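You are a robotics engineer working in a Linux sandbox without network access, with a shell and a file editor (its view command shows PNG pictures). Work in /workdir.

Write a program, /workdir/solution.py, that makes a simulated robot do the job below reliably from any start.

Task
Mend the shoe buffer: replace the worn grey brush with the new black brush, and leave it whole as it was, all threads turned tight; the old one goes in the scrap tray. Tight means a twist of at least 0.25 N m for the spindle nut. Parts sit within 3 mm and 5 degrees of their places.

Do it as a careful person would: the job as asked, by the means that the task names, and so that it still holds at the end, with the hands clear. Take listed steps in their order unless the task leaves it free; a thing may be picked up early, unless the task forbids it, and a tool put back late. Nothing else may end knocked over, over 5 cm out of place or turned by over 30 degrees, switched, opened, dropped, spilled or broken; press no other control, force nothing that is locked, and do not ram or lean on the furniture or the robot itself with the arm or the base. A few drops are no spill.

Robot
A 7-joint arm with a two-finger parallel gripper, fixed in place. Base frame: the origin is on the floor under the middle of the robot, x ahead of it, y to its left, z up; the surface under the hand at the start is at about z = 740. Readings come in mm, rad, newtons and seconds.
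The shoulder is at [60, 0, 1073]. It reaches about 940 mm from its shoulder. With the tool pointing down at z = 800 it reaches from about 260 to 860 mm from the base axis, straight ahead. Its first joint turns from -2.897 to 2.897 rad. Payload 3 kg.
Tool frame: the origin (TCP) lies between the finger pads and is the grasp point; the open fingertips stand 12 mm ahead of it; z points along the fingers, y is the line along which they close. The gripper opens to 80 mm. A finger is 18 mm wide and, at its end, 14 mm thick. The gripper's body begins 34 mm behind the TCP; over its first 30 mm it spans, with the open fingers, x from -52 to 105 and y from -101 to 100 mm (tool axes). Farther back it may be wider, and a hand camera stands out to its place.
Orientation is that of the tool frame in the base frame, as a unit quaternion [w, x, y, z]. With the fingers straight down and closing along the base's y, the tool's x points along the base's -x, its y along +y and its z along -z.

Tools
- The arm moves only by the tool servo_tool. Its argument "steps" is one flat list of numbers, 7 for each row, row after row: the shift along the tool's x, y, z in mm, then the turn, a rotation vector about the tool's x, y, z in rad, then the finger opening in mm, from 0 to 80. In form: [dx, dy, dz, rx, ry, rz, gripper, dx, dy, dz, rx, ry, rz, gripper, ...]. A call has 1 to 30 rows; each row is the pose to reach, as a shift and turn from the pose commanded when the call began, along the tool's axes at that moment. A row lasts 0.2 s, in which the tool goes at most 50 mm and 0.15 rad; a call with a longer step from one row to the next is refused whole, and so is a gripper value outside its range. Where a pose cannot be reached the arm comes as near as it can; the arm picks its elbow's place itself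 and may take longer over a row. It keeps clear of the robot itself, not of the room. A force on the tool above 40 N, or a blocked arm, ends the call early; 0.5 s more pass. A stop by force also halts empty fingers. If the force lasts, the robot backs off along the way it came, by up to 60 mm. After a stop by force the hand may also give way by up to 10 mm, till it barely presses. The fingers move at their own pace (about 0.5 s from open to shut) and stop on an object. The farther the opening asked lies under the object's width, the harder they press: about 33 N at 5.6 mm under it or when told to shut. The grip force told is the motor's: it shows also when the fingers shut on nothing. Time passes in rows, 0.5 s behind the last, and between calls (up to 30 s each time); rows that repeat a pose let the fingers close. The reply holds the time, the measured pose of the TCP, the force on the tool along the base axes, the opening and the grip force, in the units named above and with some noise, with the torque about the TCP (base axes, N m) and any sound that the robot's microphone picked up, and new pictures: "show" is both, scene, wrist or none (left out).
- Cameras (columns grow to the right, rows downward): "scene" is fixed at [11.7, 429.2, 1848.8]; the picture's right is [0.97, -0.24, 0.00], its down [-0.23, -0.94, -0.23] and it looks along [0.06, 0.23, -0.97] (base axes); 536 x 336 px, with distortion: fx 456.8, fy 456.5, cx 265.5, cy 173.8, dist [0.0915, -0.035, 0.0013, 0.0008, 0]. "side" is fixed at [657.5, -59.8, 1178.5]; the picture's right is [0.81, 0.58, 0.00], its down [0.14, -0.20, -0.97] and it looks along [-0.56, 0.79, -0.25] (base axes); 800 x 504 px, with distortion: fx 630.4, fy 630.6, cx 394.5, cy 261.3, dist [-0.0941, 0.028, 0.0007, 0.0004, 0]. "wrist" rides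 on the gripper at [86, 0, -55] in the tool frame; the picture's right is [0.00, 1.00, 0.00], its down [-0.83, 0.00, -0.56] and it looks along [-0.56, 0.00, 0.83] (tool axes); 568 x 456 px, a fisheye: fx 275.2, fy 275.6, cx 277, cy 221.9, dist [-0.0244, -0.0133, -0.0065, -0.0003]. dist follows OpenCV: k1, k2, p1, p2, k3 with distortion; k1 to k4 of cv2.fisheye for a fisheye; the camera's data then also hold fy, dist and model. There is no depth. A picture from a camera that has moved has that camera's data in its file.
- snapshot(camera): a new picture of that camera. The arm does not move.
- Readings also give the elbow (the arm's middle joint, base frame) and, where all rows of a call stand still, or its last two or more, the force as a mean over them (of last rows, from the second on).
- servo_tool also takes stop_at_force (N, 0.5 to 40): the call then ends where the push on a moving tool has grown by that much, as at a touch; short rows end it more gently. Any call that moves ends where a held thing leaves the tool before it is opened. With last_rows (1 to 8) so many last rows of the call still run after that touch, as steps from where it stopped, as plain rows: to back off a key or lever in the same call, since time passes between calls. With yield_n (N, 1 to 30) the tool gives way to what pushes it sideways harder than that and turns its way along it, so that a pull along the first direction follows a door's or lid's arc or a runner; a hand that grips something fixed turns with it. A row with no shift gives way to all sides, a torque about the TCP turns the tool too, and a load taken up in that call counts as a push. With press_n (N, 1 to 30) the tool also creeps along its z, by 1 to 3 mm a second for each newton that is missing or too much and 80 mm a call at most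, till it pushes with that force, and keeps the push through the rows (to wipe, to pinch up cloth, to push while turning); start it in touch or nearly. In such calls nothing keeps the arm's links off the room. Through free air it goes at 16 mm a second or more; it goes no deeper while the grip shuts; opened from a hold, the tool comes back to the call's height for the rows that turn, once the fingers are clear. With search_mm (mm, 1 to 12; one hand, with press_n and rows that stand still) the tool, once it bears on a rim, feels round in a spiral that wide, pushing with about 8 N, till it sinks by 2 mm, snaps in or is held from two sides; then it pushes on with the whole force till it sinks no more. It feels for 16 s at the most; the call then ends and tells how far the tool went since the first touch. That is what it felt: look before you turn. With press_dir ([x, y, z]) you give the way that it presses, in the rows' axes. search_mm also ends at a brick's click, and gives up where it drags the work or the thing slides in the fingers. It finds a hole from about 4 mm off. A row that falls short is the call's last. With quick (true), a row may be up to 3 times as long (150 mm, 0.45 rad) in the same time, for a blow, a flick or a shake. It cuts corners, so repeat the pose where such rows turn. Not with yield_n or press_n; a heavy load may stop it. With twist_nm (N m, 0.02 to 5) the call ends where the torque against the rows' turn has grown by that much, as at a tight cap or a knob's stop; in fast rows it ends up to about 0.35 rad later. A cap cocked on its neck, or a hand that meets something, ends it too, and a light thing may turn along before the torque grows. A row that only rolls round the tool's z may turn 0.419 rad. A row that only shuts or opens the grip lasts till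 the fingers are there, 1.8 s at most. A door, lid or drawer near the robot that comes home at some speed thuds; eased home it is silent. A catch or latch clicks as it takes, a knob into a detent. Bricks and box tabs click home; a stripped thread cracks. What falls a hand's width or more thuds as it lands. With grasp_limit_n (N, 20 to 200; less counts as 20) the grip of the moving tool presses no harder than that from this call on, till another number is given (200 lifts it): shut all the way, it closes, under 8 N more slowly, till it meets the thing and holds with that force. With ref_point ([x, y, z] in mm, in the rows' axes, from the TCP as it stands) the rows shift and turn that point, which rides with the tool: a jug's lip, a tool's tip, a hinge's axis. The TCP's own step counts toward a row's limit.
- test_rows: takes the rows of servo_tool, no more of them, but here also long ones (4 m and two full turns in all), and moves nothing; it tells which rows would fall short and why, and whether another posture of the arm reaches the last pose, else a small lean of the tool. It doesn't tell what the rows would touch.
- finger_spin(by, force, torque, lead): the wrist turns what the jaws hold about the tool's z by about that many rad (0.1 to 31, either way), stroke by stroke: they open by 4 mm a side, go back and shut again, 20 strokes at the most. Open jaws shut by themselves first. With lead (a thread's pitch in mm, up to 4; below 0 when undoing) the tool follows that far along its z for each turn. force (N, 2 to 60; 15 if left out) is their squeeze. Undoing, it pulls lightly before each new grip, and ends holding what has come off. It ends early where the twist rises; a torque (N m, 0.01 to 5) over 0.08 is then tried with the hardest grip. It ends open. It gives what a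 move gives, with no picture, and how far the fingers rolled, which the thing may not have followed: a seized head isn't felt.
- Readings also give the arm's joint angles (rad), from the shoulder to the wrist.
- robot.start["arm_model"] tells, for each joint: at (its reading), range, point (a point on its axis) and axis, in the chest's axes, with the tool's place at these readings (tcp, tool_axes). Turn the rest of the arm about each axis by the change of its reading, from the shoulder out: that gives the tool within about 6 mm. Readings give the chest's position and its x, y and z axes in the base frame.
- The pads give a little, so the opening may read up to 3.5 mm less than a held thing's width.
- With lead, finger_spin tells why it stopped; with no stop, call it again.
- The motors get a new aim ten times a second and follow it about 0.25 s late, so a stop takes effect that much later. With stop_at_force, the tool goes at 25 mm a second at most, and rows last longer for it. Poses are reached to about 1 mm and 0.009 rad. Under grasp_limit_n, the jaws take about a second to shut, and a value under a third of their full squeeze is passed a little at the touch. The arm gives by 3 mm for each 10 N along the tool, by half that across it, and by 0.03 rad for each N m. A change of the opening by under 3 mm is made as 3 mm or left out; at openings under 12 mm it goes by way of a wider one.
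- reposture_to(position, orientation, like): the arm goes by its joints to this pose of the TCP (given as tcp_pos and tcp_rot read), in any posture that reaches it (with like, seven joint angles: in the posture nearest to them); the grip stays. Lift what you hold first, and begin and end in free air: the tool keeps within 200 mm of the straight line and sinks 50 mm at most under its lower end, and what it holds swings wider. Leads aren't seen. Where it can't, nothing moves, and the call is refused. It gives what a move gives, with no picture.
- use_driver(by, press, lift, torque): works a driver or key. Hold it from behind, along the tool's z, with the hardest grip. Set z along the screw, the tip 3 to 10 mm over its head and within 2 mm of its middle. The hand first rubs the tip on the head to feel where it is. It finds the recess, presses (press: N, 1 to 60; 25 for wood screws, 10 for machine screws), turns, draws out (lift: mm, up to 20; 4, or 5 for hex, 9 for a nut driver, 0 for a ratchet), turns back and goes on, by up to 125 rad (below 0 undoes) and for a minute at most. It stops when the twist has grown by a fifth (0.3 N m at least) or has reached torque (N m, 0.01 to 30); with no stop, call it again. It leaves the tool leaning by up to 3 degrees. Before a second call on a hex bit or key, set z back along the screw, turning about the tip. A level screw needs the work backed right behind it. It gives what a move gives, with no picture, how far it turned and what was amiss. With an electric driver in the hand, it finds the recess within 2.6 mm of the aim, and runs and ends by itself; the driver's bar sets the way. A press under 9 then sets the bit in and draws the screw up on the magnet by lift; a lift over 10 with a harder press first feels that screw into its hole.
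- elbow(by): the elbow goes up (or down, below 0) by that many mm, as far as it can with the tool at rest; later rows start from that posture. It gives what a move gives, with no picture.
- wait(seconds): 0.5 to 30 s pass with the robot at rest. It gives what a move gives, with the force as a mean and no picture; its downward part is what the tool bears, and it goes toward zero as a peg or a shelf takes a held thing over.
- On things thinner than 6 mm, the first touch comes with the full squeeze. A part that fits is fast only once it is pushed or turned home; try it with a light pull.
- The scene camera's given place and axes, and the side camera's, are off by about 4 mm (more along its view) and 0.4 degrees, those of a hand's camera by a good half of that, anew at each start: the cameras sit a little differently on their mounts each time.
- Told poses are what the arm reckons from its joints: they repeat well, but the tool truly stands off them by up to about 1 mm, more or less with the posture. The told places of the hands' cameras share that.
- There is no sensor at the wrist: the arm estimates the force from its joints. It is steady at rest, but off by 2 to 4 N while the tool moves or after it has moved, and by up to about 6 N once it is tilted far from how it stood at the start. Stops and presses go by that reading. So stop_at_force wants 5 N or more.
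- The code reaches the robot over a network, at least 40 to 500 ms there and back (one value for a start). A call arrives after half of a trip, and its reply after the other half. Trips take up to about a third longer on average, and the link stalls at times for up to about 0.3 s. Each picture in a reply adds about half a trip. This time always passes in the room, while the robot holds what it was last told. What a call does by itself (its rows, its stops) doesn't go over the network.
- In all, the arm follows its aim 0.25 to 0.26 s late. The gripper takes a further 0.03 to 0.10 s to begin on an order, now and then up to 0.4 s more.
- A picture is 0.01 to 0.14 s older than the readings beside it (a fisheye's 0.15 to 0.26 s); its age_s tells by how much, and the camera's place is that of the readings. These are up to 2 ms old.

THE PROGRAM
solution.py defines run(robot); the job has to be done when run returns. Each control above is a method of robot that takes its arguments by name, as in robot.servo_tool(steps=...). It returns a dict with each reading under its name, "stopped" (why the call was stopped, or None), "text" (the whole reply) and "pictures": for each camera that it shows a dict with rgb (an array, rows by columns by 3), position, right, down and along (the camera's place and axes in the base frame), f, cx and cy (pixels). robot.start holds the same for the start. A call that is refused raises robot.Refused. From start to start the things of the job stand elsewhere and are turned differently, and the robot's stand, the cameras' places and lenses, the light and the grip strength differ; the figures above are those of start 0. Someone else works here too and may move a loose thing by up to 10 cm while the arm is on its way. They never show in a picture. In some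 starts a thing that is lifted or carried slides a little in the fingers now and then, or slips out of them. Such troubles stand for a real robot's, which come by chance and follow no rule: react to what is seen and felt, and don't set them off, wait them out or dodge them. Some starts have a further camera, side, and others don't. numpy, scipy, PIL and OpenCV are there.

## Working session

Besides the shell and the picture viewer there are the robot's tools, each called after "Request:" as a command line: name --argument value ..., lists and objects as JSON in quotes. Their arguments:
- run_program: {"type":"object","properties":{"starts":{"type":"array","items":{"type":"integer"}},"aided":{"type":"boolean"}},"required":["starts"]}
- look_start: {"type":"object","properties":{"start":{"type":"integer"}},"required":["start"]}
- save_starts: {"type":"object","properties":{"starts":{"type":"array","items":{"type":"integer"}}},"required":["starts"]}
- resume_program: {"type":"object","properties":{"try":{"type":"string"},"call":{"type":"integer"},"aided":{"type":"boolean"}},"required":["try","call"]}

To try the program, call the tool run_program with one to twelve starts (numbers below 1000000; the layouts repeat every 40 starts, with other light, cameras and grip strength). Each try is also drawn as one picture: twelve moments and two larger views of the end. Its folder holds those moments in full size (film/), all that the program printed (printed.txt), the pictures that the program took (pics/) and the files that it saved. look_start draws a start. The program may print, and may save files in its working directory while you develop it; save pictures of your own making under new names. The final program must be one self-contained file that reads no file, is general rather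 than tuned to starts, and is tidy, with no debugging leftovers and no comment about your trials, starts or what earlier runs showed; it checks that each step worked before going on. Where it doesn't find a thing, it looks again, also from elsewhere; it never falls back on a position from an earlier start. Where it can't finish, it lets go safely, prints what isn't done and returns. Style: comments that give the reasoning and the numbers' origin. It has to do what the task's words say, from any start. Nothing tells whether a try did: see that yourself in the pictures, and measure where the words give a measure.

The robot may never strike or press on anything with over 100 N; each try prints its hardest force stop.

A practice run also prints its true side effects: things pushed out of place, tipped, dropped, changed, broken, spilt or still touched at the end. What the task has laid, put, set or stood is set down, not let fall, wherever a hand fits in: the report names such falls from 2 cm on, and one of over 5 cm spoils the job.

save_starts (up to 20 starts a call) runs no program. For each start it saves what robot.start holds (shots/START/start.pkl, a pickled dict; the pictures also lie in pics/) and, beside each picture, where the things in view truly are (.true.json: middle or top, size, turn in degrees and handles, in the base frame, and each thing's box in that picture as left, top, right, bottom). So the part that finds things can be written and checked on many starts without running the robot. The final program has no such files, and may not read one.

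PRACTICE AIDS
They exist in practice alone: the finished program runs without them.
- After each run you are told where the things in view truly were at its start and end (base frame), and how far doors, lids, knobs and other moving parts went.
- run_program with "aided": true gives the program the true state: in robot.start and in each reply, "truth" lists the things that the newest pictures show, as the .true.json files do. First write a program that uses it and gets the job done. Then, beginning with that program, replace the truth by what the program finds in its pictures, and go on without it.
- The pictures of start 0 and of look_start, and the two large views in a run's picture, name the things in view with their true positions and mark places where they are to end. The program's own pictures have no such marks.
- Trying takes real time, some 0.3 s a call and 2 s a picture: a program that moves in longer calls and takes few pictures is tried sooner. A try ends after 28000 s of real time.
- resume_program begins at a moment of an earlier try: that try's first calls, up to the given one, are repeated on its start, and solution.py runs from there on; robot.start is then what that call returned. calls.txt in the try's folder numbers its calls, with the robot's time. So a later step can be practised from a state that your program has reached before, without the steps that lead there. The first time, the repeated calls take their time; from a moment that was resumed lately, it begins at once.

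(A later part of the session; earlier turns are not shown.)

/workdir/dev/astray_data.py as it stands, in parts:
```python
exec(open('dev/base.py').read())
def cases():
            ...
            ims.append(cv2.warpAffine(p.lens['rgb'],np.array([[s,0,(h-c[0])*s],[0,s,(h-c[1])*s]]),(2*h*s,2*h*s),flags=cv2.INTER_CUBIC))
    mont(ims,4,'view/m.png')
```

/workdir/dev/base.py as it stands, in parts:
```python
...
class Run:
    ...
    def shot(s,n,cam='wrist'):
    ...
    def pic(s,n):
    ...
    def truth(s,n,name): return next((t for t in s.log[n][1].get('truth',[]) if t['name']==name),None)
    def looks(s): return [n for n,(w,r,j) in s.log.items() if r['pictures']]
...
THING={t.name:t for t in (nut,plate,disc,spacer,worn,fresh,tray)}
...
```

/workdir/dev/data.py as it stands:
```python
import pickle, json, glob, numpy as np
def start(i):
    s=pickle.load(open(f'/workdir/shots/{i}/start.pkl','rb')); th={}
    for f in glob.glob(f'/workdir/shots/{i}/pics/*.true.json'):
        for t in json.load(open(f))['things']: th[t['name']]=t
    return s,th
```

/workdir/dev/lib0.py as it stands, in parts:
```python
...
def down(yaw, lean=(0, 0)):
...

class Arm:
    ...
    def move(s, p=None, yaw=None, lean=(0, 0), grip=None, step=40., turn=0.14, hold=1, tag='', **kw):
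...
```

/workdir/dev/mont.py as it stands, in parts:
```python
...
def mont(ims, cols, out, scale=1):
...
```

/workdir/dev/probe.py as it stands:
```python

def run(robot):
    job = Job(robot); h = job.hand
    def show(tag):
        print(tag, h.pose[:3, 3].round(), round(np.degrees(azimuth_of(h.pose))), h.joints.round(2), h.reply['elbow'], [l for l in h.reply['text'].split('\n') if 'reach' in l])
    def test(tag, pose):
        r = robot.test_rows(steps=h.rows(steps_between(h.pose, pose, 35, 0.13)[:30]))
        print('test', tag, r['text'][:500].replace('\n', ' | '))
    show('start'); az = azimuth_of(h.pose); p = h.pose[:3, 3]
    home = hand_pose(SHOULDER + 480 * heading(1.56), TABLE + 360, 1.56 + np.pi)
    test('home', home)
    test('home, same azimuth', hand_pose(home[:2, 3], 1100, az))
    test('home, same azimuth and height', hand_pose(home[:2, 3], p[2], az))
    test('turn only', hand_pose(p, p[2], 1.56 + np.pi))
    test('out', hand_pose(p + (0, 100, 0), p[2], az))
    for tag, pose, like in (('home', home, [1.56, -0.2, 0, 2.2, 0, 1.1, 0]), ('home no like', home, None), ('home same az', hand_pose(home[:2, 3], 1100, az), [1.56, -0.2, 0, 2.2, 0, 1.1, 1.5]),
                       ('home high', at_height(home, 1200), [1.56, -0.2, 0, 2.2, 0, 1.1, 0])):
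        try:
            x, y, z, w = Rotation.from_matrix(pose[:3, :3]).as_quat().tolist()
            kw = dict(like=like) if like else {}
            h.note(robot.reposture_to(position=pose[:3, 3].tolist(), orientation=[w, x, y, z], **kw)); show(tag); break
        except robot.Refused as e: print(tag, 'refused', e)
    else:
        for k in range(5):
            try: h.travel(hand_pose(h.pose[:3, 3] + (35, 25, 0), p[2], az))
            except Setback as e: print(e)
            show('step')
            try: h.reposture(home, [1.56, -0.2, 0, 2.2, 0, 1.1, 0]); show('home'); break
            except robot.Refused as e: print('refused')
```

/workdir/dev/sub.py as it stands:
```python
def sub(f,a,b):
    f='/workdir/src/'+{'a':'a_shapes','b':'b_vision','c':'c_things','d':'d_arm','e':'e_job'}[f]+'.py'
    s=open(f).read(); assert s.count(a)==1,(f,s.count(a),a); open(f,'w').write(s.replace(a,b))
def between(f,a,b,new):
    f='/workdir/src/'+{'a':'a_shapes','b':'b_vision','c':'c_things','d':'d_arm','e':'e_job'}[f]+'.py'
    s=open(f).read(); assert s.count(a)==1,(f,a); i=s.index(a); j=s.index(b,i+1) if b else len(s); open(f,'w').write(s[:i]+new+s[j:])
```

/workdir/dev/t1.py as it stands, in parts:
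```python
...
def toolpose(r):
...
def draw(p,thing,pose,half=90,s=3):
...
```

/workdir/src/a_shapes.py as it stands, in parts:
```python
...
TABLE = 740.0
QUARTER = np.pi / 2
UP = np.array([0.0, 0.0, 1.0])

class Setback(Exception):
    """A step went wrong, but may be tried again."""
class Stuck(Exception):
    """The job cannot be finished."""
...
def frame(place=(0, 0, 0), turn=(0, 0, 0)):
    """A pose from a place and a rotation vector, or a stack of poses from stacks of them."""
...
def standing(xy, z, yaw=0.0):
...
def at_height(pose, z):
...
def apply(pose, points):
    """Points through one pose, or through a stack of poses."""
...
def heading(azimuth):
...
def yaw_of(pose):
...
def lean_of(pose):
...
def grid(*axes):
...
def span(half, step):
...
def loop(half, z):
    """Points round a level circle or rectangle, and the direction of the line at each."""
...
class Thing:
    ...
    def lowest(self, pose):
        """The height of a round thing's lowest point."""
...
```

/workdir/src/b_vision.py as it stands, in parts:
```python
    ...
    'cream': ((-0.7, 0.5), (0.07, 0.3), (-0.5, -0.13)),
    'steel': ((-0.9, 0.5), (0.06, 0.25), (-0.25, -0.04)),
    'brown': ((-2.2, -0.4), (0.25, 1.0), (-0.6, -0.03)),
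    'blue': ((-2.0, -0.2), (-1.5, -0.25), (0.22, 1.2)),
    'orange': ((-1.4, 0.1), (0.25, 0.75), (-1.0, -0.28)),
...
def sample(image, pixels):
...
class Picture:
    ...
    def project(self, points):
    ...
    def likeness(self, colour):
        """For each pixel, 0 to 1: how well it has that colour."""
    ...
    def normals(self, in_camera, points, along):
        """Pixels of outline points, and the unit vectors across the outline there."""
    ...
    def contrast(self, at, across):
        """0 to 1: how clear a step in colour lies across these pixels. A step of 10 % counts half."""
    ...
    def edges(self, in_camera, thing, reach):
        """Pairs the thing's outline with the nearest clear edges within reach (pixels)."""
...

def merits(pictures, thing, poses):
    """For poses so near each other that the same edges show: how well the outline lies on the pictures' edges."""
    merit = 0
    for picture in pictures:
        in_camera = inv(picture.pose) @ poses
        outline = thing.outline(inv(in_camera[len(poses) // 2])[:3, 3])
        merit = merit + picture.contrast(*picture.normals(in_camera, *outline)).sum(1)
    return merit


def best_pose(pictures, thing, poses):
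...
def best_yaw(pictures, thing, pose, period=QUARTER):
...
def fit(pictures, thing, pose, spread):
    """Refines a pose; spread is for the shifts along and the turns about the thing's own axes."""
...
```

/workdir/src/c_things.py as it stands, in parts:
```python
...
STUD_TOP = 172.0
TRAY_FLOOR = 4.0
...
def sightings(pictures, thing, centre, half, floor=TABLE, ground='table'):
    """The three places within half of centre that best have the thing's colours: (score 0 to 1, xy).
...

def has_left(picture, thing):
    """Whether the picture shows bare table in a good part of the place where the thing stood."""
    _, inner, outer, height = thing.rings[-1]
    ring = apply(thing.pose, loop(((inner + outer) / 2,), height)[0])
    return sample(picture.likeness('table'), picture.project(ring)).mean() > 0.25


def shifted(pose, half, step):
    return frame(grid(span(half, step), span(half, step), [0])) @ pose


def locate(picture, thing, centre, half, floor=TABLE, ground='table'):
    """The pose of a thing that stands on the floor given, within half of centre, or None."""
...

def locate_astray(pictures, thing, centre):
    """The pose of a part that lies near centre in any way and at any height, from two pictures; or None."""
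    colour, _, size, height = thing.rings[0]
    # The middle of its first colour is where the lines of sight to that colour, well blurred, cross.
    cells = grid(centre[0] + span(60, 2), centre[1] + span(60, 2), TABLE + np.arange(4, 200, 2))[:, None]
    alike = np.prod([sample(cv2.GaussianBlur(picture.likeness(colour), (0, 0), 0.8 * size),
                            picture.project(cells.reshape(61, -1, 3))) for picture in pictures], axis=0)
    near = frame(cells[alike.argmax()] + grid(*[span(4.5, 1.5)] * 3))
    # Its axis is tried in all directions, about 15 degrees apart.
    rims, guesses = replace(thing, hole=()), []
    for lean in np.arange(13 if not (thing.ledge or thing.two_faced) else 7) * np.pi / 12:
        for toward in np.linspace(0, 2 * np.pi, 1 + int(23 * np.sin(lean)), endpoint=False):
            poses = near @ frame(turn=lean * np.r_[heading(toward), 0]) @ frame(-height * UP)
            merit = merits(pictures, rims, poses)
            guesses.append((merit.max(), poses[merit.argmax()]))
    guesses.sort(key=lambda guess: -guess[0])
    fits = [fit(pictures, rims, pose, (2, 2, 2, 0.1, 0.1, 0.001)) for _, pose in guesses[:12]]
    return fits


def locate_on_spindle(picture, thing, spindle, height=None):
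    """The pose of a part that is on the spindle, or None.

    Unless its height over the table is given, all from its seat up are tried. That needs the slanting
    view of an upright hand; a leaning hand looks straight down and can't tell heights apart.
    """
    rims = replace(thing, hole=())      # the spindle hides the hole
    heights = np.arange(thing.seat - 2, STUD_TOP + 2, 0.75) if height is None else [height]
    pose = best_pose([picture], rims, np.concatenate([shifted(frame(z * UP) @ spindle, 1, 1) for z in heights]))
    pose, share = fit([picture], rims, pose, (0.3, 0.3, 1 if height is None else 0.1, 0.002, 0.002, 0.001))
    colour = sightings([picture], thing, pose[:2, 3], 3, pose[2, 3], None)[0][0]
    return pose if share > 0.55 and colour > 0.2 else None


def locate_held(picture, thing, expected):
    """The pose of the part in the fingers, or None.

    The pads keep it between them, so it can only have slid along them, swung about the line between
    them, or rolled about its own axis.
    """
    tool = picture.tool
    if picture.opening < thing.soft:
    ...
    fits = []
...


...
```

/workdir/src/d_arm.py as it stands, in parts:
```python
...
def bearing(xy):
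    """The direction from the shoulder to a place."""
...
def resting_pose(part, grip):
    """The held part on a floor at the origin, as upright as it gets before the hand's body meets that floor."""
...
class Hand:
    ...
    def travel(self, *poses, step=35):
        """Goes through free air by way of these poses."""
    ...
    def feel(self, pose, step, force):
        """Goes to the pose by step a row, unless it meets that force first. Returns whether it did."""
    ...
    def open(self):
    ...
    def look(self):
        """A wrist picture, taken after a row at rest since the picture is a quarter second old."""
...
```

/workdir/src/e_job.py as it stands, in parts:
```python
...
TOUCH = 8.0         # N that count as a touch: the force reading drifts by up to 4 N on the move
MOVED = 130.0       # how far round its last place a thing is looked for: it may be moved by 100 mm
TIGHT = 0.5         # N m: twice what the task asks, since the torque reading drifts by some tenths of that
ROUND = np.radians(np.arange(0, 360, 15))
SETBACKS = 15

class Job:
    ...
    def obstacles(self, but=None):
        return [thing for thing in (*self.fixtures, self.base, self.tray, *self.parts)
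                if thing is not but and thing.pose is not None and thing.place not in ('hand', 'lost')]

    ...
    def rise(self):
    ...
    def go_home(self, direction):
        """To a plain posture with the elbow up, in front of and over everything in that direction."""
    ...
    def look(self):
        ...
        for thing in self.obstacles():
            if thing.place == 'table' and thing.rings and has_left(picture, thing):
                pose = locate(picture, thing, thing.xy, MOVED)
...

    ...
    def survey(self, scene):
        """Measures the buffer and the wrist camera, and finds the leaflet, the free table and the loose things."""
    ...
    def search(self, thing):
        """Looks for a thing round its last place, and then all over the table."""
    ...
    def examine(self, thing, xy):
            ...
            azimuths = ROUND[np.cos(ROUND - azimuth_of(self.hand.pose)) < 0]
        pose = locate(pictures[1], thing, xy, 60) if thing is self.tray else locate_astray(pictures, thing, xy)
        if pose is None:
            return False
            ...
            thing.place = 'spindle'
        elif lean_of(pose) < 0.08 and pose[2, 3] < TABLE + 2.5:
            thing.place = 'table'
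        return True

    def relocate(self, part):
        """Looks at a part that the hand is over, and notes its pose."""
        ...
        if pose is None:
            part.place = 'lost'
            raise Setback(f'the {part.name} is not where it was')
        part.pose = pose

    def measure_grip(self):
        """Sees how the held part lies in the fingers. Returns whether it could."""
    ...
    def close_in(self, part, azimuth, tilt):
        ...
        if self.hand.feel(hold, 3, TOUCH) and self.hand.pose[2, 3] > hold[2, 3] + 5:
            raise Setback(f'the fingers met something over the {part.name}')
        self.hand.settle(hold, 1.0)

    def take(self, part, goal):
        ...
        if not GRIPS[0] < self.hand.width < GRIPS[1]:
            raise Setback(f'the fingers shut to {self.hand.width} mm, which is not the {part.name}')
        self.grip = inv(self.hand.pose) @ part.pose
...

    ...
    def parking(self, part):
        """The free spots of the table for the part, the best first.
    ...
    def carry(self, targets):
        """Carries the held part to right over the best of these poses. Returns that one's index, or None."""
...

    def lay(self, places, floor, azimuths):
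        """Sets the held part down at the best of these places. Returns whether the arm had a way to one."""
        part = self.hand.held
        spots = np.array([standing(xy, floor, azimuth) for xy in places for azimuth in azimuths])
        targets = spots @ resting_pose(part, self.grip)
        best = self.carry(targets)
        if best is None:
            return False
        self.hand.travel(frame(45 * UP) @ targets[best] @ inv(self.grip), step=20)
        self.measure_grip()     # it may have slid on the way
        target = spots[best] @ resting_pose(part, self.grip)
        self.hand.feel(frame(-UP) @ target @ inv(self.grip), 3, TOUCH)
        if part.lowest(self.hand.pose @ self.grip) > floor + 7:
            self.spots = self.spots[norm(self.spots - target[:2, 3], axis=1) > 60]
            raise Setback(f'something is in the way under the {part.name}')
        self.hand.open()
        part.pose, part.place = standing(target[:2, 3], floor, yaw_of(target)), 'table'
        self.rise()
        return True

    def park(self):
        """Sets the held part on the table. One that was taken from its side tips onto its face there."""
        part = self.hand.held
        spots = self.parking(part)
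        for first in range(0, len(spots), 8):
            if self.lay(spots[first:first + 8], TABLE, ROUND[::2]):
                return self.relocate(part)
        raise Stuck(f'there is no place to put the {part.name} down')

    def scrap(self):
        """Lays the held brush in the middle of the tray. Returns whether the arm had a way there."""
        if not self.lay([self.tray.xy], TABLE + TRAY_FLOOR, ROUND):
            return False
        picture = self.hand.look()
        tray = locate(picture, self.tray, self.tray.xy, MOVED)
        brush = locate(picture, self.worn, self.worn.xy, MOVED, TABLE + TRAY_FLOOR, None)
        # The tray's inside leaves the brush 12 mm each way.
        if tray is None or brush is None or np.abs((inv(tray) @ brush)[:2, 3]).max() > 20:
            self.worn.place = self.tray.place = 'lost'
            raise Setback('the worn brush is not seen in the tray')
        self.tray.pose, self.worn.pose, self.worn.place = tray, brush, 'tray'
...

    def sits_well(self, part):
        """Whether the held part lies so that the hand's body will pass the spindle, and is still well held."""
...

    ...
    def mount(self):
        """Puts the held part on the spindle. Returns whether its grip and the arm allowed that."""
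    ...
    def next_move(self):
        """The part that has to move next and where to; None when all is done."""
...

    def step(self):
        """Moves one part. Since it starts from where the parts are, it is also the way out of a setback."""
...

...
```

```bash
cd /workdir; cat > /tmp/ed.py <<'E'
exec(open('/workdir/dev/sub.py').read())
between('c','def locate_astray','def locate_on_spindle','')
sub('c','def locate_held','''def tumbled(pictures, thing, centre):
    """The five likeliest poses of a part that lies near centre in any way and at any height."""
    colour, _, size, height = thing.rings[0]
    # The middle of its first colour is where the lines of sight to that colour, well blurred, cross.
    cells = grid(centre[0] + span(60, 2), centre[1] + span(60, 2), TABLE + np.arange(4, 200, 2)).reshape(61, -1, 3)
    alike = np.prod([sample(cv2.GaussianBlur(picture.likeness(colour), (0, 0), size), picture.project(cells))
                     for picture in pictures], axis=0)
    near = frame(cells.reshape(-1, 3)[alike.argmax()] + grid(span(4.5, 1.5), span(4.5, 1.5), span(8, 2)))
    # Its axis is tried in directions 15 degrees apart; only the nut is of use with it pointing down.
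    guesses = []
    for lean in ROUND[:7 if thing.ledge or thing.two_faced else 13]:
        for toward in np.linspace(0, 2 * np.pi, 1 + int(23 * np.sin(lean)), endpoint=False):
            poses = near @ frame(turn=lean * np.r_[heading(toward), 0]) @ frame(-height * UP)
            merit = merits(pictures, thing, poses, expected=0.4)
            guesses.append((merit.max(), poses[merit.argmax()]))
    return [pose for _, pose in sorted(guesses, key=lambda guess: -guess[0])[:5]]


def locate_astray(pictures, thing, centre, spindle):
    """The pose of a part that has fallen near centre, from two pictures of that place; or None."""
    rims = replace(thing, hole=())
    guesses = [locate(pictures[0], thing, centre, 60), *tumbled(pictures, rims, centre)]
    if norm(centre - spindle[:2, 3]) < 60:
        guesses.append(locate_on_spindle(pictures[0], thing, spindle))
    fits = [fit(pictures, rims, pose, (2, 2, 2, 0.05, 0.05, 0.001)) for pose in guesses if pose is not None]
    print([(round(s,2), round(np.degrees(lean_of(p))), round(thing.lowest(p)-TABLE,1), round(merits(pictures, rims, p[None], 0.4)[0])) for p,s in fits])
    poses = [pose for pose, share in fits if share > 0.7 and thing.lowest(pose) > TABLE - 3]
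    if not poses:
        return None
    return best_yaw(pictures, thing, max(poses, key=lambda pose: merits(pictures, rims, pose[None], expected=0.4)))


def locate_held''')
sub('b','''def merits(pictures, thing, poses):
    """For poses so near each other that the same edges show: how well the outline lies on the pictures' edges."""
''','''def merits(pictures, thing, poses, expected=0.0):
    """For poses so near each other that the same edges show: how well the outline lies on the pictures' edges.

    Points with less than the expected contrast count against a pose, so that more outline is no gain by itself.
    """
''')
sub('b',"merit + picture.contrast(*picture.normals(in_camera, *outline)).sum(1)","merit + (picture.contrast(*picture.normals(in_camera, *outline)) - expected).sum(1)")
sub('e',"ROUND = np.radians(np.arange(0, 360, 15))\n","")
sub('a',"UP = np.array","ROUND = np.radians(np.arange(0, 360, 15))\nUP = np.array")
sub('e',"""        pose = locate(pictures[1], thing, xy, 60) if thing is self.tray else locate_astray(pictures, thing, xy)
""","""        if thing is self.tray:
            pose = locate(pictures[1], thing, xy, 60)
        else:
            pose = locate_astray(pictures, thing, xy, self.base.pose)
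""")
E
python /tmp/ed.py
cat > dev/astray.py <<'E'
exec(open('dev/astray_data.py').read().split("if __name__")[0])
B=lambda R:R.log[max(R.log)][2]['base']
C=[([R.pic(a),R.pic(b)],xy,t,B(R)) for R,a,b,xy,t in cases()]
R=Run('016_start5'); t=R.truth(82,'spindle spacer'); C.append(([R.pic(76),R.pic(82)],np.array([790,85.]),t,B(R)))
for k in (8,9):
    R=Run(f'017_start{k}'); ns=[k for k in R.looks() if R.log[k][0].startswith('survey')][-4:]; m=R.log[max(R.log)][2]['mount']
    C.append(([Picture(R.shot(n),m,toolpose(R.log[n][1]),70) for n in ns[:2]],np.array(R.log[ns[0]][1]['tcp_pos'][:2]),R.truth(ns[0],'spindle nut'),B(R)))
for ps,xy,t,b in C:
    th=THING[t['name']]; t0=time.time(); pose=locate_astray(ps,th,xy,b)
    print(t['name'],t['centre'],t['tilt'],'%.1fs'%(time.time()-t0),None if pose is None else ('lean %.0f'%np.degrees(lean_of(pose)),'low %.1f'%(th.lowest(pose)-TABLE),'err',apply(pose,np.array([[0,0,th.height/2]]))[0]-t['centre']))
E
python dev/astray.py | sed 's/np.float64//g'
```

```text
[((0.94), 1, (-3.8), 54), ((0.92), 178, (0.0), 65), ((0.94), 1, (-4.2), 55), ((0.86), 172, (-1.9), 60), ((0.86), 12, (-6.8), 51), ((0.79), 13, (-5.8), 50)]
spindle nut [560.0, 148.0, 749.0] 180 5.3s ('lean 178', 'low 0.0', 'err', array([1.94, 0.93, 0.2 ]))
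[((0.86), 1, (-0.2), 34), ((0.33), 28, (160.3), -15), ((0.32), 46, (160.0), -15), ((0.32), 15, (163.2), -11), ((0.3), 29, (166.6), -15), ((0.31), 30, (158.1), -15)]
clamp plate [601.0, 247.0, 745.0] 0 2.5s ('lean 1', 'low -0.2', 'err', array([ 2.2 ,  1.4 , -0.16]))
[((0.87), 0, (0.9), 112), ((0.29), 30, (154.0), -41), ((0.26), 45, (152.8), -35), ((0.25), 45, (154.9), -36), ((0.17), 75, (140.9), -48), ((0.18), 75, (147.0), -41)]
polishing disc [596.0, 524.0, 755.0] 0 3.8s ('lean 0', 'low 0.9', 'err', array([2.29, 1.07, 0.95]))
[((0.92), 1, (1.0), 50), ((0.94), 1, (1.0), 50), ((0.91), 7, (-0.8), 49), ((0.75), 57, (-7.0), 43), ((0.7), 57, (-8.2), 43), ((0.74), 57, (-7.9), 44)]
spindle spacer [711.0, 290.0, 748.0] 0 2.4s ('lean 1', 'low 1.0', 'err', array([2.27, 0.83, 1.13]))
[((0.89), 0, (0.2), 47), ((0.89), 0, (0.1), 47), ((0.83), 4, (-3.3), 44), ((0.64), 9, (-8.6), 27), ((0.84), 4, (-3.0), 43), ((0.68), 6, (-4.6), 34)]
worn grey brush [762.0, -233.0, 759.0] 0 2.7s ('lean 0', 'low 0.2', 'err', array([1.49, 0.19, 0.59]))
[((0.87), 2, (0.2), 59), ((0.88), 2, (0.0), 59), ((0.83), 11, (-1.8), 57), ((0.86), 10, (-1.2), 56), ((0.78), 13, (-1.7), 52), ((0.84), 6, (-0.6), 58)]
spindle nut [527.0, 410.0, 749.0] 0 5.1s ('lean 2', 'low 0.0', 'err', array([1.5 , 0.51, 0.35]))
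[((0.91), 2, (-0.8), 32), ((0.89), 2, (-0.8), 34), ((0.66), 15, (-2.7), 23), ((0.73), 12, (-3.3), 25), ((0.83), 8, (-3.3), 30), ((0.68), 15, (-6.6), 19)]
clamp plate [771.0, -106.0, 745.0] 180 3.7s ('lean 2', 'low -0.8', 'err', array([ 1.39,  1.08, -0.35]))
[((0.86), 0, (0.7), 117), ((0.87), 1, (0.7), 117), ((0.88), 1, (-0.0), 115), ((0.86), 1, (-0.1), 117), ((0.82), 3, (-1.2), 115), ((0.8), 4, (-1.5), 114)]
polishing disc [556.0, 579.0, 755.0] 0 4.7s ('lean 1', 'low -0.1', 'err', array([0.59, 0.45, 0.69]))
[((0.97), 1, (1.0), 53), ((0.97), 1, (1.2), 53), ((0.87), 8, (-0.8), 50), ((0.71), 58, (-7.0), 42), ((0.91), 6, (0.1), 50), ((0.94), 6, (0.2), 52)]
spindle spacer [531.0, -7.0, 748.0] 0 2.9s ('lean 1', 'low 1.2', 'err', array([0.86, 0.47, 1.28]))
[((0.91), 1, (-0.6), 46), ((0.91), 1, (-0.7), 46), ((0.9), 2, (-1.7), 46), ((0.89), 3, (-2.5), 45), ((0.78), 7, (-7.3), 37), ((0.89), 2, (-2.4), 46)]
worn grey brush [652.0, -295.0, 759.0] 0 3.0s ('lean 1', 'low -0.7', 'err', array([0.8 , 0.35, 0.  ]))
[((0.97), 1, (-2.3), 54), ((0.97), 1, (-2.4), 54), ((0.83), 178, (1.6), 55), ((0.81), 9, (-4.8), 51), ((0.54), 119, (-7.7), 47), ((0.5), 118, (-7.9), 45)]
spindle nut [480.0, 322.0, 749.0] 180 5.8s ('lean 178', 'low 1.6', 'err', array([-1.54, -0.33,  1.83]))
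[((0.88), 4, (-4.5), 48), ((0.92), 12, (-6.9), 48), ((0.89), 4, (-4.9), 49), ((0.86), 178, (0.1), 49), ((0.85), 11, (-5.9), 45), ((0.75), 23, (-7.4), 45)]
spindle nut [459.0, 206.0, 749.0] 180 6.0s ('lean 178', 'low 0.1', 'err', array([-0.36, -1.74,  0.5 ]))
[((0.86), 2, (0.7), 56), ((0.8), 11, (-0.8), 56), ((0.86), 2, (0.5), 56), ((0.83), 9, (-0.8), 55), ((0.6), 25, (-2.7), 53), ((0.75), 13, (0.3), 52)]
spindle nut [498.0, -134.0, 749.0] 0 5.4s ('lean 2', 'low 0.5', 'err', array([0.11, 0.02, 1.  ]))
[((0.84), 1, (1.4), 10), ((0.34), 45, (178.5), -15), ((0.39), 31, (185.2), -15), ((0.29), 91, (166.8), -15), ((0.37), 31, (175.6), -10), ((0.27), 16, (188.0), -21)]
clamp plate [562.0, 405.0, 745.0] 180 2.3s ('lean 1', 'low 1.4', 'err', array([0.75, 0.81, 1.43]))
[((0.83), 0, (1.2), 119), ((0.83), 0, (1.3), 119), ((0.83), 1, (0.3), 119), ((0.83), 1, (0.2), 120), ((0.84), 1, (0.4), 120), ((0.83), 1, (0.9), 118)]
polishing disc [750.0, -323.0, 755.0] 0 3.9s ('lean 1', 'low 0.2', 'err', array([-0.46, -0.18,  0.96]))
[((0.86), 89, (-2.1), 52), ((0.86), 91, (-2.0), 52), ((0.7), 58, (-6.8), 47), ((0.74), 79, (-2.8), 46), ((0.56), 46, (-6.7), 42)]
spindle spacer [793.0, 81.0, 756.0] 90 2.3s ('lean 89', 'low -2.1', 'err', array([-0.58, -1.13, -2.15]))
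[((0.74), 0, (156.2), 45), ((0.46), 179, (160.3), 22), ((0.39), 10, (153.7), 30), ((0.44), 32, (149.4), 24), ((0.43), 44, (149.4), 21), ((0.74), 0, (156.1), 45)]
spindle nut [740.0, 180.0, 905.0] 0 5.3s ('lean 0', 'low 156.2', 'err', array([1.67, 0.21, 0.24]))
[((0.8), 1, (155.8), 46), ((0.42), 32, (148.8), 26), ((0.55), 6, (154.5), 38), ((0.47), 29, (148.7), 20), ((0.4), 31, (149.1), 22), ((0.8), 1, (155.8), 46)]
spindle nut [740.0, 280.0, 905.0] 0 5.1s ('lean 1', 'low 155.8', 'err', array([0.85, 0.37, 0.  ]))
```

```bash
cd /workdir; cat > /tmp/ed.py <<'E'
exec(open('/workdir/dev/sub.py').read())
between('c',"    print([(round(s,2)","def locate_held",'''    ring = thing.rings[0]
    poses = [pose for pose, share in fits if share > 0.62 and thing.lowest(pose) > TABLE - 4
             and all(coverage(picture, ring[0], pose, ring) > 0.2 for picture in pictures)]

    def merit(pose):
        # An upturned nut also fits as an upright one that is sunk into the table.
        return merits(pictures, rims, pose[None], expected=0.4)[0] - 3 * max(TABLE - thing.lowest(pose), 0)

    return best_yaw(pictures, thing, max(poses, key=merit)) if poses else None


''')
between('c','def has_left','def shifted','''def coverage(picture, colour, pose, ring):
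    """How much of a ring of a thing in that pose has the colour, from 0 to 1."""
    _, inner, outer, height = ring
    points = apply(pose, loop(((inner + outer) / 2,), height)[0])
    return sample(picture.likeness(colour), picture.project(points)).mean()


''')
sub('e',"if thing.place == 'table' and thing.rings and has_left(picture, thing):","if thing.place == 'table' and thing.rings and coverage(picture, 'table', thing.pose, thing.rings[-1]) > 0.25:")
E
python /tmp/ed.py; python dev/astray.py | sed 's/np.float64//g'
cat > /tmp/t.py <<'E'
exec(open('dev/base.py').read())
R=Run('017_start11'); p=R.pic(43); b=R.log[43][2]['base']
print(R.log[43][0],R.log[43][1]['tcp_pos'])
rims=replace(plate,hole=())
pose=best_pose([p],rims,shifted(frame(146*UP)@b,1,1)); pose,share=fit([p],rims,pose,(.3,.3,.1,.002,.002,.001))
print(share,sightings([p],plate,pose[:2,3],3,pose[2,3],None)[0][0])
pts=p.project(apply(pose,loop((15,),10)[0])); print(sample(p.tint,pts)[::8])
mont([draw(p,rims,pose,120,3),p.lens['rgb']],2,'view/m.png')
E
python /tmp/t.py
```

```text
spindle nut [560.0, 148.0, 749.0] 180 5.9s ('lean 178', 'low 0.0', 'err', array([1.94, 0.93, 0.2 ]))
clamp plate [601.0, 247.0, 745.0] 0 2.5s ('lean 1', 'low -0.2', 'err', array([ 2.2 ,  1.4 , -0.16]))
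polishing disc [596.0, 524.0, 755.0] 0 4.1s ('lean 0', 'low 0.9', 'err', array([2.29, 1.07, 0.95]))
spindle spacer [711.0, 290.0, 748.0] 0 2.7s ('lean 1', 'low 1.0', 'err', array([2.27, 0.83, 1.13]))
worn grey brush [762.0, -233.0, 759.0] 0 3.0s ('lean 0', 'low 0.2', 'err', array([1.49, 0.19, 0.59]))
spindle nut [527.0, 410.0, 749.0] 0 5.6s ('lean 2', 'low 0.0', 'err', array([1.5 , 0.51, 0.35]))
clamp plate [771.0, -106.0, 745.0] 180 2.6s ('lean 2', 'low -0.8', 'err', array([ 1.39,  1.08, -0.35]))
polishing disc [556.0, 579.0, 755.0] 0 4.5s ('lean 1', 'low -0.1', 'err', array([0.59, 0.45, 0.69]))
spindle spacer [531.0, -7.0, 748.0] 0 2.6s ('lean 1', 'low 1.2', 'err', array([0.86, 0.47, 1.28]))
worn grey brush [652.0, -295.0, 759.0] 0 3.0s ('lean 1', 'low -0.6', 'err', array([0.75, 0.36, 0.  ]))
spindle nut [480.0, 322.0, 749.0] 180 5.7s ('lean 178', 'low 1.6', 'err', array([-1.54, -0.33,  1.83]))
spindle nut [459.0, 206.0, 749.0] 180 5.9s ('lean 178', 'low 0.1', 'err', array([-0.36, -1.74,  0.5 ]))
spindle nut [498.0, -134.0, 749.0] 0 5.5s ('lean 2', 'low 0.5', 'err', array([0.11, 0.02, 1.  ]))
clamp plate [562.0, 405.0, 745.0] 180 3.1s ('lean 1', 'low 1.4', 'err', array([0.75, 0.81, 1.43]))
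polishing disc [750.0, -323.0, 755.0] 0 5.0s ('lean 1', 'low 0.2', 'err', array([-0.46, -0.18,  0.96]))
spindle spacer [793.0, 81.0, 756.0] 90 2.5s ('lean 89', 'low -2.1', 'err', array([-0.58, -1.13, -2.15]))
spindle nut [740.0, 180.0, 905.0] 0 5.1s ('lean 0', 'low 156.2', 'err', array([1.67, 0.21, 0.24]))
spindle nut [740.0, 280.0, 905.0] 0 5.1s ('lean 1', 'low 155.8', 'err', array([0.85, 0.37, 0.  ]))
take.approach.relocate.<lambda>.look [740.1, 178.9, 947.1]
0.5161290322580645 0.9932847
[[-0.4   0.1  -0.12]
 [-0.36  0.11 -0.13]
 [-0.33  0.11 -0.12]
 [-0.27  0.11 -0.11]
 [-0.28  0.1  -0.11]
 [-0.44  0.1  -0.12]
 [-0.39  0.1  -0.11]
 [-0.4   0.11 -0.12]]
```

View /workdir/view/m.png

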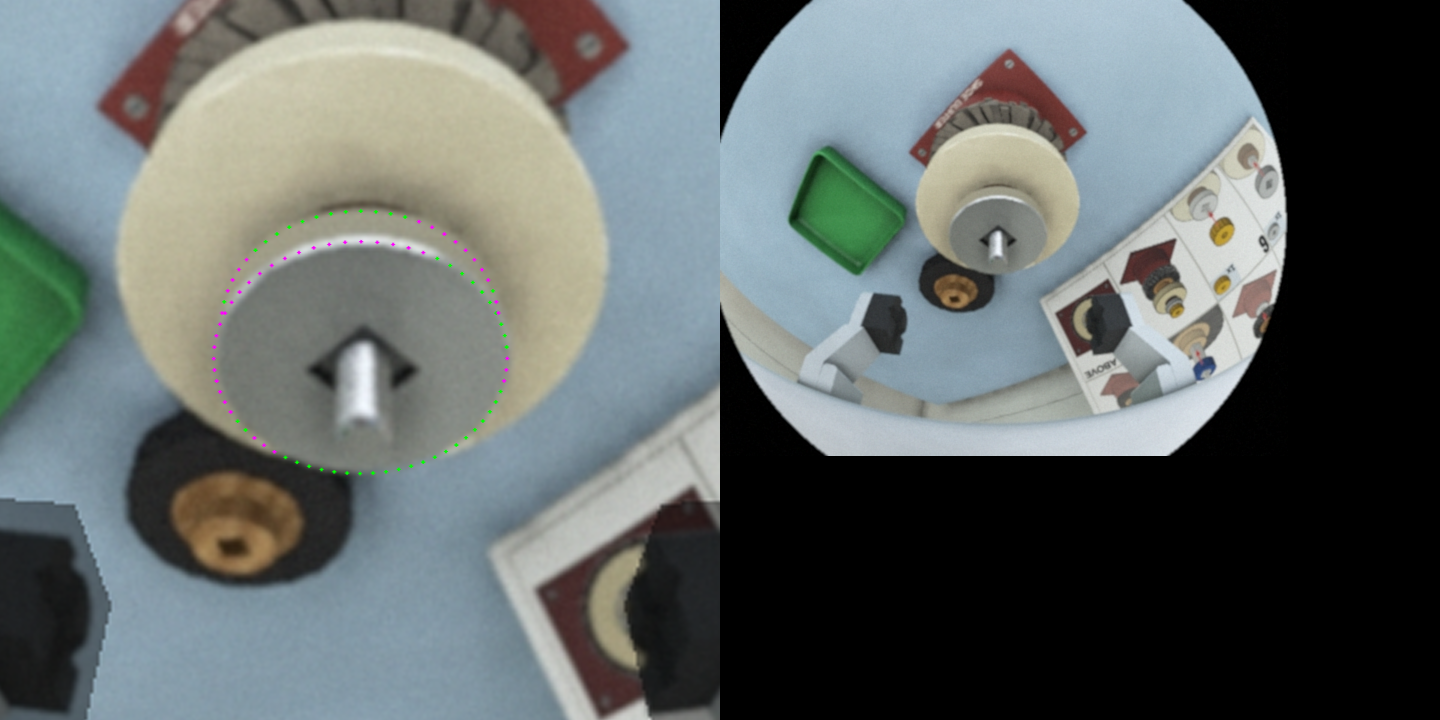

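```bash
cd /workdir; cat > /tmp/t.py <<'E'
exec(open('dev/base.py').read())
import collections
res=collections.defaultdict(list)
for name in sorted(glob.glob('runs/01[67]_start*')):
    R=Run(name[5:])
    for n in R.looks():
        w,r,j=R.log[n]
        if 'relocate' not in w or j is None or j['base'] is None: continue
        b=j['base']
        if norm(np.array(r['tcp_pos'][:2])-b[:2,3])>10: continue
        p=R.pic(n)
        on=[t for t in (nut,plate,disc,spacer,worn,fresh) if (q:=R.truth(n,t.name)) and norm(np.array(q['centre'][:2])-b[:2,3])<5]
        if not on: continue
        top=max(on,key=lambda t:t.seat)
        for t in (nut,plate,disc,spacer,worn,fresh):
            if t is not top and t in on: continue
            rims=replace(t,hole=())
            heights = np.arange(t.seat - 2, STUD_TOP + 2, 0.75) if t is nut else [t.seat]
            pose = best_pose([p], rims, np.concatenate([shifted(frame(z * UP) @ b, 1, 1) for z in heights]))
            pose, share = fit([p], rims, pose, (0.3, 0.3, 1 if t is nut else 0.1, 0.002, 0.002, 0.001))
            res[t.name,t is top].append((share,sightings([p],t,pose[:2,3],3,pose[2,3],None)[0][0],min(coverage(p,ring[0],pose,ring) for ring in t.rings)))
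for k,v in sorted(res.items()):
    v=np.array(v); print(k,len(v),'min',v.min(0),'p10',np.percentile(v,10,axis=0),'max',v.max(0), 'both', ((v[:,0]>.35)&(v[:,1]>.2)).mean().round(2))
E
python /tmp/t.py
```

```text
('black brush', False) 137 min [0.05 0.   0.  ] p10 [0.14 0.   0.  ] max [0.9  0.35 0.17] both 0.28
('black brush', True) 5 min [0.82 0.95 0.89] p10 [0.82 0.95 0.89] max [0.95 0.97 0.97] both 1.0
('clamp plate', False) 69 min [0.17 0.01 0.  ] p10 [0.22 0.03 0.  ] max [0.53 0.77 0.77] both 0.3
('clamp plate', True) 25 min [0.52 0.37 0.26] p10 [0.82 0.54 0.49] max [0.94 0.99 1.  ] both 1.0
('polishing disc', False) 47 min [0.23 0.01 0.  ] p10 [0.26 0.05 0.  ] max [0.4  0.64 0.62] both 0.15
('polishing disc', True) 22 min [0.76 0.7  0.46] p10 [0.82 0.75 0.49] max [0.96 0.88 0.72] both 1.0
('spindle nut', False) 94 min [0.07 0.   0.  ] p10 [0.1 0.  0. ] max [0.54 0.15 0.13] both 0.0
('spindle nut', True) 62 min [0.66 0.97 0.96] p10 [0.74 0.97 0.98] max [0.88 1.   1.  ] both 1.0
('spindle spacer', False) 78 min [0.13 0.   0.  ] p10 [0.19 0.   0.  ] max [0.75 0.   0.  ] both 0.0
('spindle spacer', True) 24 min [0.86 0.26 0.27] p10 [0.88 0.28 0.3 ] max [1.   0.65 0.73] both 1.0
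('worn grey brush', False) 19 min [0.11 0.   0.  ] p10 [0.13 0.01 0.  ] max [0.95 0.25 0.18] both 0.0
('worn grey brush', True) 18 min [0.66 0.82 0.73] p10 [0.67 0.83 0.75] max [0.84 0.94 0.95] both 1.0
```

```bash
cd /workdir; cat > /tmp/t.py <<'E'
exec(open('dev/base.py').read())
ims=[]
for name in sorted(glob.glob('runs/01[67]_start*')):
    R=Run(name[5:])
    for n in R.looks():
        w,r,j=R.log[n]
        if 'relocate' not in w or j is None or j['base'] is None: continue
        b=j['base']
        if norm(np.array(r['tcp_pos'][:2])-b[:2,3])>10: continue
        on=[t for t in (nut,plate,disc,spacer,worn,fresh) if (q:=R.truth(n,t.name)) and norm(np.array(q['centre'][:2])-b[:2,3])<5]
        if not on: continue
        t=max(on,key=lambda t:t.seat)
        if t not in (spacer,plate): continue
        p=R.pic(n); pose=frame(t.seat*UP)@b; ring=t.rings[0]; c=coverage(p,ring[0],pose,ring)
        if c<.45:
            pts=p.project(apply(pose,loop(((ring[1]+ring[2])/2,),ring[3])[0])); print(name,n,t.name,round(c,2),np.percentile(sample(p.tint,pts),[20,50,80],axis=0).T.ravel())
            if len(ims)<6: ims.append(draw(p,t,pose,70,3))
mont(ims,3,'view/m.png')
E
python /tmp/t.py
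```

```text
runs/016_start0 68 spindle spacer 0.29 [-1.05 -0.95 -0.27 -0.3  -0.19  0.1  -0.06  0.35  0.4 ]
runs/016_start1 70 spindle spacer 0.28 [-1.03 -0.88 -0.17 -0.26 -0.21  0.1  -0.06  0.37  0.4 ]
runs/016_start2 68 spindle spacer 0.32 [-0.98 -0.83 -0.16 -0.3  -0.21  0.11 -0.06  0.37  0.41]
runs/016_start4 68 spindle spacer 0.28 [-1.09 -0.96 -0.2  -0.28 -0.2   0.11 -0.06  0.35  0.39]
runs/016_start5 68 spindle spacer 0.4 [-1.1  -1.   -0.37 -0.28 -0.24  0.07 -0.04  0.36  0.4 ]
runs/016_start6 68 spindle spacer 0.4 [-1.02 -0.86 -0.21 -0.3  -0.24  0.11 -0.07  0.38  0.41]
runs/016_start7 68 spindle spacer 0.32 [-1.07 -0.97 -0.38 -0.28 -0.2   0.11 -0.06  0.37  0.4 ]
runs/017_start8 43 clamp plate 0.29 [ 0.09  0.24  0.3   0.08  0.08  0.09 -0.04 -0.03 -0.02]
runs/017_start8 45 clamp plate 0.26 [ 0.11  0.24  0.29  0.06  0.08  0.09 -0.04 -0.03 -0.02]
runs/017_start8 86 spindle spacer 0.42 [-1.04 -0.76 -0.27 -0.3  -0.24  0.09 -0.06  0.39  0.4 ]
```

View /workdir/view/m.png

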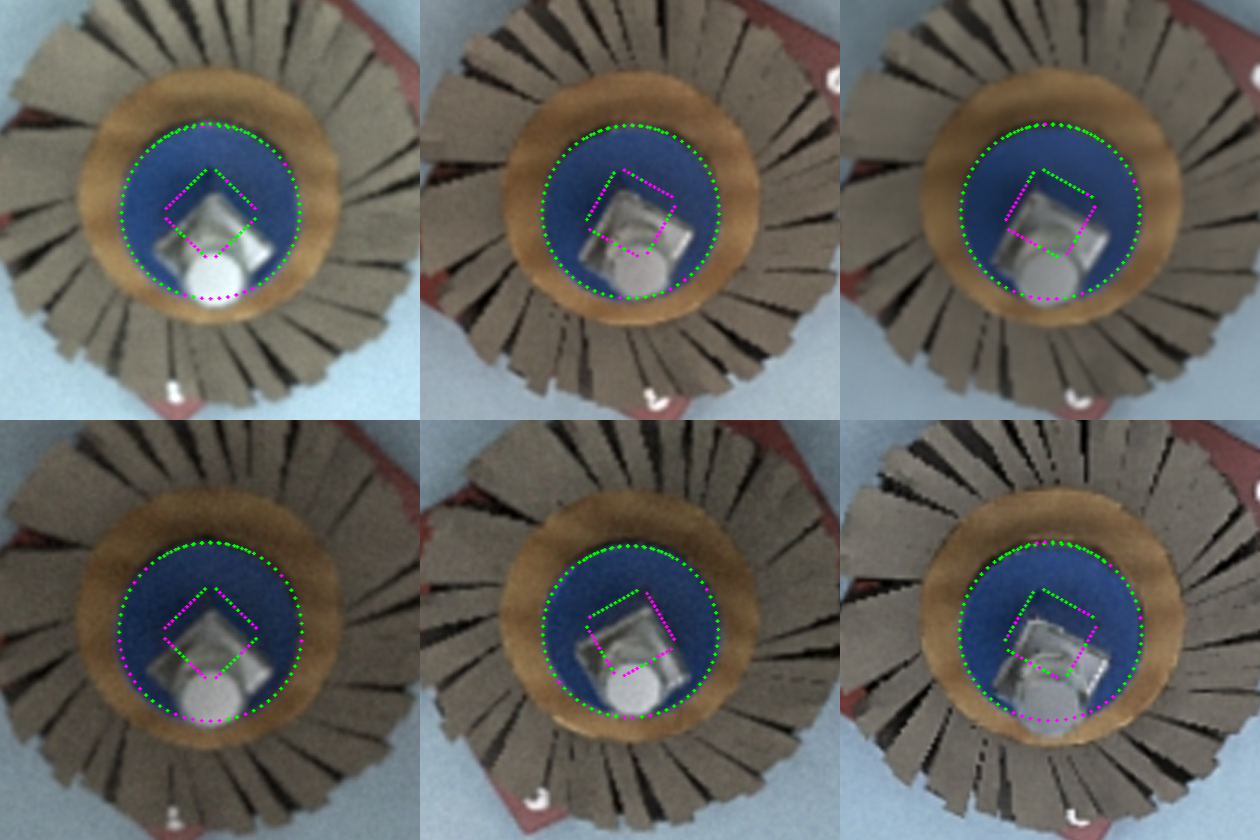

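```bash
cd /workdir; cat > /tmp/ed.py <<'E'
exec(open('/workdir/dev/sub.py').read())
sub('b',"'blue': ((-2.0, -0.2), (-1.5, -0.25), (0.22, 1.2))","'blue': ((-2.0, -0.2), (-1.5, -0.12), (0.22, 1.2))")
sub('b',"(0.06, 0.25), (-0.25, -0.04))","(0.055, 0.25), (-0.25, 0.0))")
sub('c',"""    colour = sightings([picture], thing, pose[:2, 3], 3, pose[2, 3], None)[0][0]
    return pose if share > 0.55 and colour > 0.2 else None""","""    colour = min(coverage(picture, ring[0], pose, ring) for ring in thing.rings)
    return pose if share > 0.45 and colour > 0.2 else None""")
sub('e',"thing.place not in ('hand', 'lost')]","thing.place != 'hand']")
sub('e',"""            raise Setback(f'the fingers shut to""","""            part.place = 'lost'
            raise Setback(f'the fingers shut to""")
sub('e',"""            raise Setback(f'the fingers met something""","""            part.place = 'lost'
            raise Setback(f'the fingers met something""")
between('e','    def lay(self','    def sits_well','''    def lay(self, places, floor, azimuths):
        """Sets the held part down at the best of these places. Returns whether it could."""
        part = self.hand.held
        spots = np.array([standing(xy, floor, azimuth) for xy in places for azimuth in azimuths])
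        targets = spots @ resting_pose(part, self.grip)
        best = self.carry(targets)
        if best is None:
            return False
        self.hand.travel(frame(45 * UP) @ targets[best] @ inv(self.grip), step=20)
        self.measure_grip()     # it may have slid on the way
        target = spots[best] @ resting_pose(part, self.grip)
        self.hand.feel(frame(-UP) @ target @ inv(self.grip), 3, TOUCH)
        if part.lowest(self.hand.pose @ self.grip) > floor + 7:
            self.spots = self.spots[norm(self.spots - target[:2, 3], axis=1) > 60]      # something is in the way
        else:
            self.hand.open()
            # One that could not be turned upright in one grip tips over from here, and must be looked for.
            part.pose = standing(target[:2, 3], floor, yaw_of(target))
            part.place = 'table' if lean_of(target) < 0.3 else 'lost'
        self.rise()
        return not self.hand.held

    def park(self):
        """Sets the held part on the table and sees that it stands there."""
        part = self.hand.held
        spots = self.parking(part)
        if not any(self.lay(spots[first:first + 8], TABLE, ROUND[::2]) for first in range(0, len(spots), 8)):
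            raise Setback(f'there is no way to put the {part.name} down')
        if part.place == 'table':
            self.relocate(part)

    def scrap(self):
        """Lays the held brush in the middle of the tray and sees that it lies there."""
        if self.lay([self.tray.xy], TABLE + TRAY_FLOOR, ROUND):
            picture = self.hand.look()
            tray = locate(picture, self.tray, self.tray.xy, MOVED)
            brush = locate(picture, self.worn, self.worn.xy, MOVED, TABLE + TRAY_FLOOR, None)
            # The tray's inside leaves the brush 12 mm each way.
            if tray is not None and brush is not None and np.abs((inv(tray) @ brush)[:2, 3]).max() < 20:
                self.tray.pose, self.worn.pose, self.worn.place = tray, brush, 'tray'
                return
            self.worn.place = 'lost'
        self.tray.place = 'lost'        # it may have been moved while the brush hid it
        raise Setback('the worn brush did not get into the tray')

''')
between('e','    def step(self','def run(robot','''    def move(self, part, goal):
        self.take(part, goal)
        seen = self.measure_grip()
        if goal == 'table':
            self.park()
        elif seen and goal == 'tray':
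            self.scrap()
        elif not (seen and self.mount()):
            raise Setback(f'the {part.name} needs another grip')

    def step(self, scene):
        """Does the next thing. Since it starts from where the parts are, it is also the way out of a setback."""
        self.rise()
        lost = [thing for thing in (self.tray, *self.parts) if thing.place == 'lost']
        if self.spots is None:
            self.survey(scene)
        elif self.hand.held:
            self.park()
        elif lost:
            self.search(lost[0])
        else:
            self.move(*self.next_move())

    def work(self, scene):
        setbacks, afresh = [], False
        while self.spots is None or self.next_move():
            try:
                if afresh:
                    afresh = False
                    self.rise()
                    self.go_home(bearing(self.hand.pose[:2, 3]))
                self.step(scene)
            except (Setback, self.hand.robot.Refused) as setback:
                print(f'Setback: {setback}')
                afresh = str(setback) in setbacks[-2:]      # what fails twice is tried from another posture
                setbacks.append(str(setback))
                if len(setbacks) > SETBACKS:
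                    raise Stuck('too much went wrong') from setback

    def withdraw(self):
        """Puts down what is still held and takes the hand well clear."""
        for _ in range(3):
            with suppress(Setback, self.hand.robot.Refused):
                self.rise()
                if self.hand.held:
                    self.park()
                self.hand.travel(at_height(self.hand.pose, max(self.hand.pose[2, 3], TABLE + 280)))
                return


''')
sub('e',"SETBACKS = 15","SETBACKS = 20")
sub('e',"""        elif lean_of(pose) < 0.08 and pose[2, 3] < TABLE + 2.5:
            thing.place = 'table'
""","""        elif lean_of(pose) < 0.08 and pose[2, 3] < TABLE + 2.5:
            thing.place = 'table'
        elif thing is self.worn and pose[2, 3] < TABLE + TRAY_FLOOR + 3 and self.in_tray(pose):
            thing.place = 'tray'
""")
E
python /tmp/ed.py; cat dev/probe.py; cat runs/018_start3/trace.txt | cut -c1-330| head -30;  cat runs/019_start3/trace.txt | cut -c1-330| head -40; cat runs/019_start3/printed.txt | cut -c1-400
```

```text
def run(robot):
    job = Job(robot); h = job.hand
    def show(tag):
        print(tag, h.pose[:3, 3].round(), round(np.degrees(azimuth_of(h.pose))), h.joints.round(2), h.reply['elbow'], [l for l in h.reply['text'].split('\n') if 'reach' in l])
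    def test(tag, pose):
        r = robot.test_rows(steps=h.rows(steps_between(h.pose, pose, 35, 0.13)[:30]))
        print('test', tag, r['text'][:500].replace('\n', ' | '))
    show('start'); az = azimuth_of(h.pose); p = h.pose[:3, 3]
    home = hand_pose(SHOULDER + 480 * heading(1.56), TABLE + 360, 1.56 + np.pi)
    test('home', home)
    test('home, same azimuth', hand_pose(home[:2, 3], 1100, az))
    test('home, same azimuth and height', hand_pose(home[:2, 3], p[2], az))
    test('turn only', hand_pose(p, p[2], 1.56 + np.pi))
    test('out', hand_pose(p + (0, 100, 0), p[2], az))
    for tag, pose, like in (('home', home, [1.56, -0.2, 0, 2.2, 0, 1.1, 0]), ('home no like', home, None), ('home same az', hand_pose(home[:2, 3], 1100, az), [1.56, -0.2, 0, 2.2, 0, 1.1, 1.5]),
                       ('home high', at_height(home, 1200), [1.56, -0.2, 0, 2.2, 0, 1.1, 0])):
        try:
            x, y, z, w = Rotation.from_matrix(pose[:3, :3]).as_quat().tolist()
            kw = dict(like=like) if like else {}
            h.note(robot.reposture_to(position=pose[:3, 3].tolist(), orientation=[w, x, y, z], **kw)); show(tag); break
        except robot.Refused as e: print(tag, 'refused', e)
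    else:
        for k in range(5):
            try: h.travel(hand_pose(h.pose[:3, 3] + (35, 25, 0), p[2], az))
            except Setback as e: print(e)
            show('step')
            try: h.reposture(home, [1.56, -0.2, 0, 2.2, 0, 1.1, 0]); show('home'); break
            except robot.Refused as e: print('refused')
  6   4.5 travel [-105.9  400.6 1202.3] az -180 t -0.2 F [-2.5  0.   0.2] w 70.0 |  
  7   6.7 travel [ -70.4  426.  1202.5] az 180 t 0.2 F [-1.9 -0.2 -0.7] w 70.0 |  
  8   7.9 travel [ -58.6  433.9 1202.9] az 180 t 0.2 F [-2.2  0.7  0. ] w 70.0 |  
  SETBACK the arm fell short of a pose
  9   9.1 travel [ -58.5  434.  1202.9] az 180 t 0.2 F [-2.2  0.9  0. ] w 70.0 |  
  SETBACK the arm fell short of a pose
 10  10.3 travel [ -58.5  434.  1202.9] az 180 t 0.2 F [-2.3  1.   0. ] w 70.0 |  
  SETBACK the arm fell short of a pose
cpu 0 s
start [-141.  376. 1202.] -180 [ 0.9 -0.7  0.8  2.1  0.5  1.6  1.6] [-89.9, -97.0, 1346.1] []
test home would fall short: row 6, 8, 9, 10, 11, 12, 13, 14 (row 6: the arm would meet the robot's body; short by 17.0 mm and 0.105 rad; another posture of the arm reaches the last pose)
test home, same azimuth would fall short: row 5, 6, 7, 8 (row 5: the arm would meet the robot's body; short by 29.0 mm and 0.0 rad; another posture of the arm reaches the last pose)
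test home, same azimuth and height would fall short: row 4, 5, 6, 7 (row 4: the arm would meet the robot's body; short by 36.0 mm and 0.0 rad; another posture of the arm reaches the last pose)
test turn only every row is in reach
test out every row is in reach
home refused it found no way there; nothing moved
home no like refused it found no way there; nothing moved
home same az refused it found no way there; nothing moved
home high refused it found no way there; nothing moved
step [-106.  401. 1202.] -180 [ 0.3 -1.2  0.9  2.   0.9  1.9  1.1] [-230.9, -12.0, 1220.1] []
refused
step [ -70.  426. 1202.] 180 [-0.1 -1.5  0.8  2.   1.1  2.2  0.9] [-245.0, 81.1, 1158.2] []
refused
the arm fell short of a pose
step [ -59.  434. 1203.] 180 [-0.1 -1.5  0.8  2.   1.1  2.2  0.9] [-241.0, 97.0, 1154.1] ["out of reach, approached as far as the arm can: row 1 (row 1: the arm would meet the robot's body; short by 7.0 mm and 0.0 rad)"]
refused
the arm fell short of a pose
step [ -58.  434. 1203.] 180 [-0.1 -1.5  0.8  2.   1.1  2.2  0.9] [-241.0, 97.0, 1154.1] ["out of reach, approached as far as the arm can: row 1 (row 1: the arm would meet the robot's body; short by 22.0 mm and 0.0 rad)"]
refused
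the arm fell short of a pose
step [ -58.  434. 1203.] 180 [-0.1 -1.5  0.8  2.   1.1  2.2  0.9] [-241.0, 97.0, 1154.1] ["out of reach, approached as far as the arm can: row 1 (row 1: the arm would meet the robot's body; short by 22.0 mm and 0.0 rad)"]
refusedcat: runs/018_start3/trace.txt: No such file or directory
```

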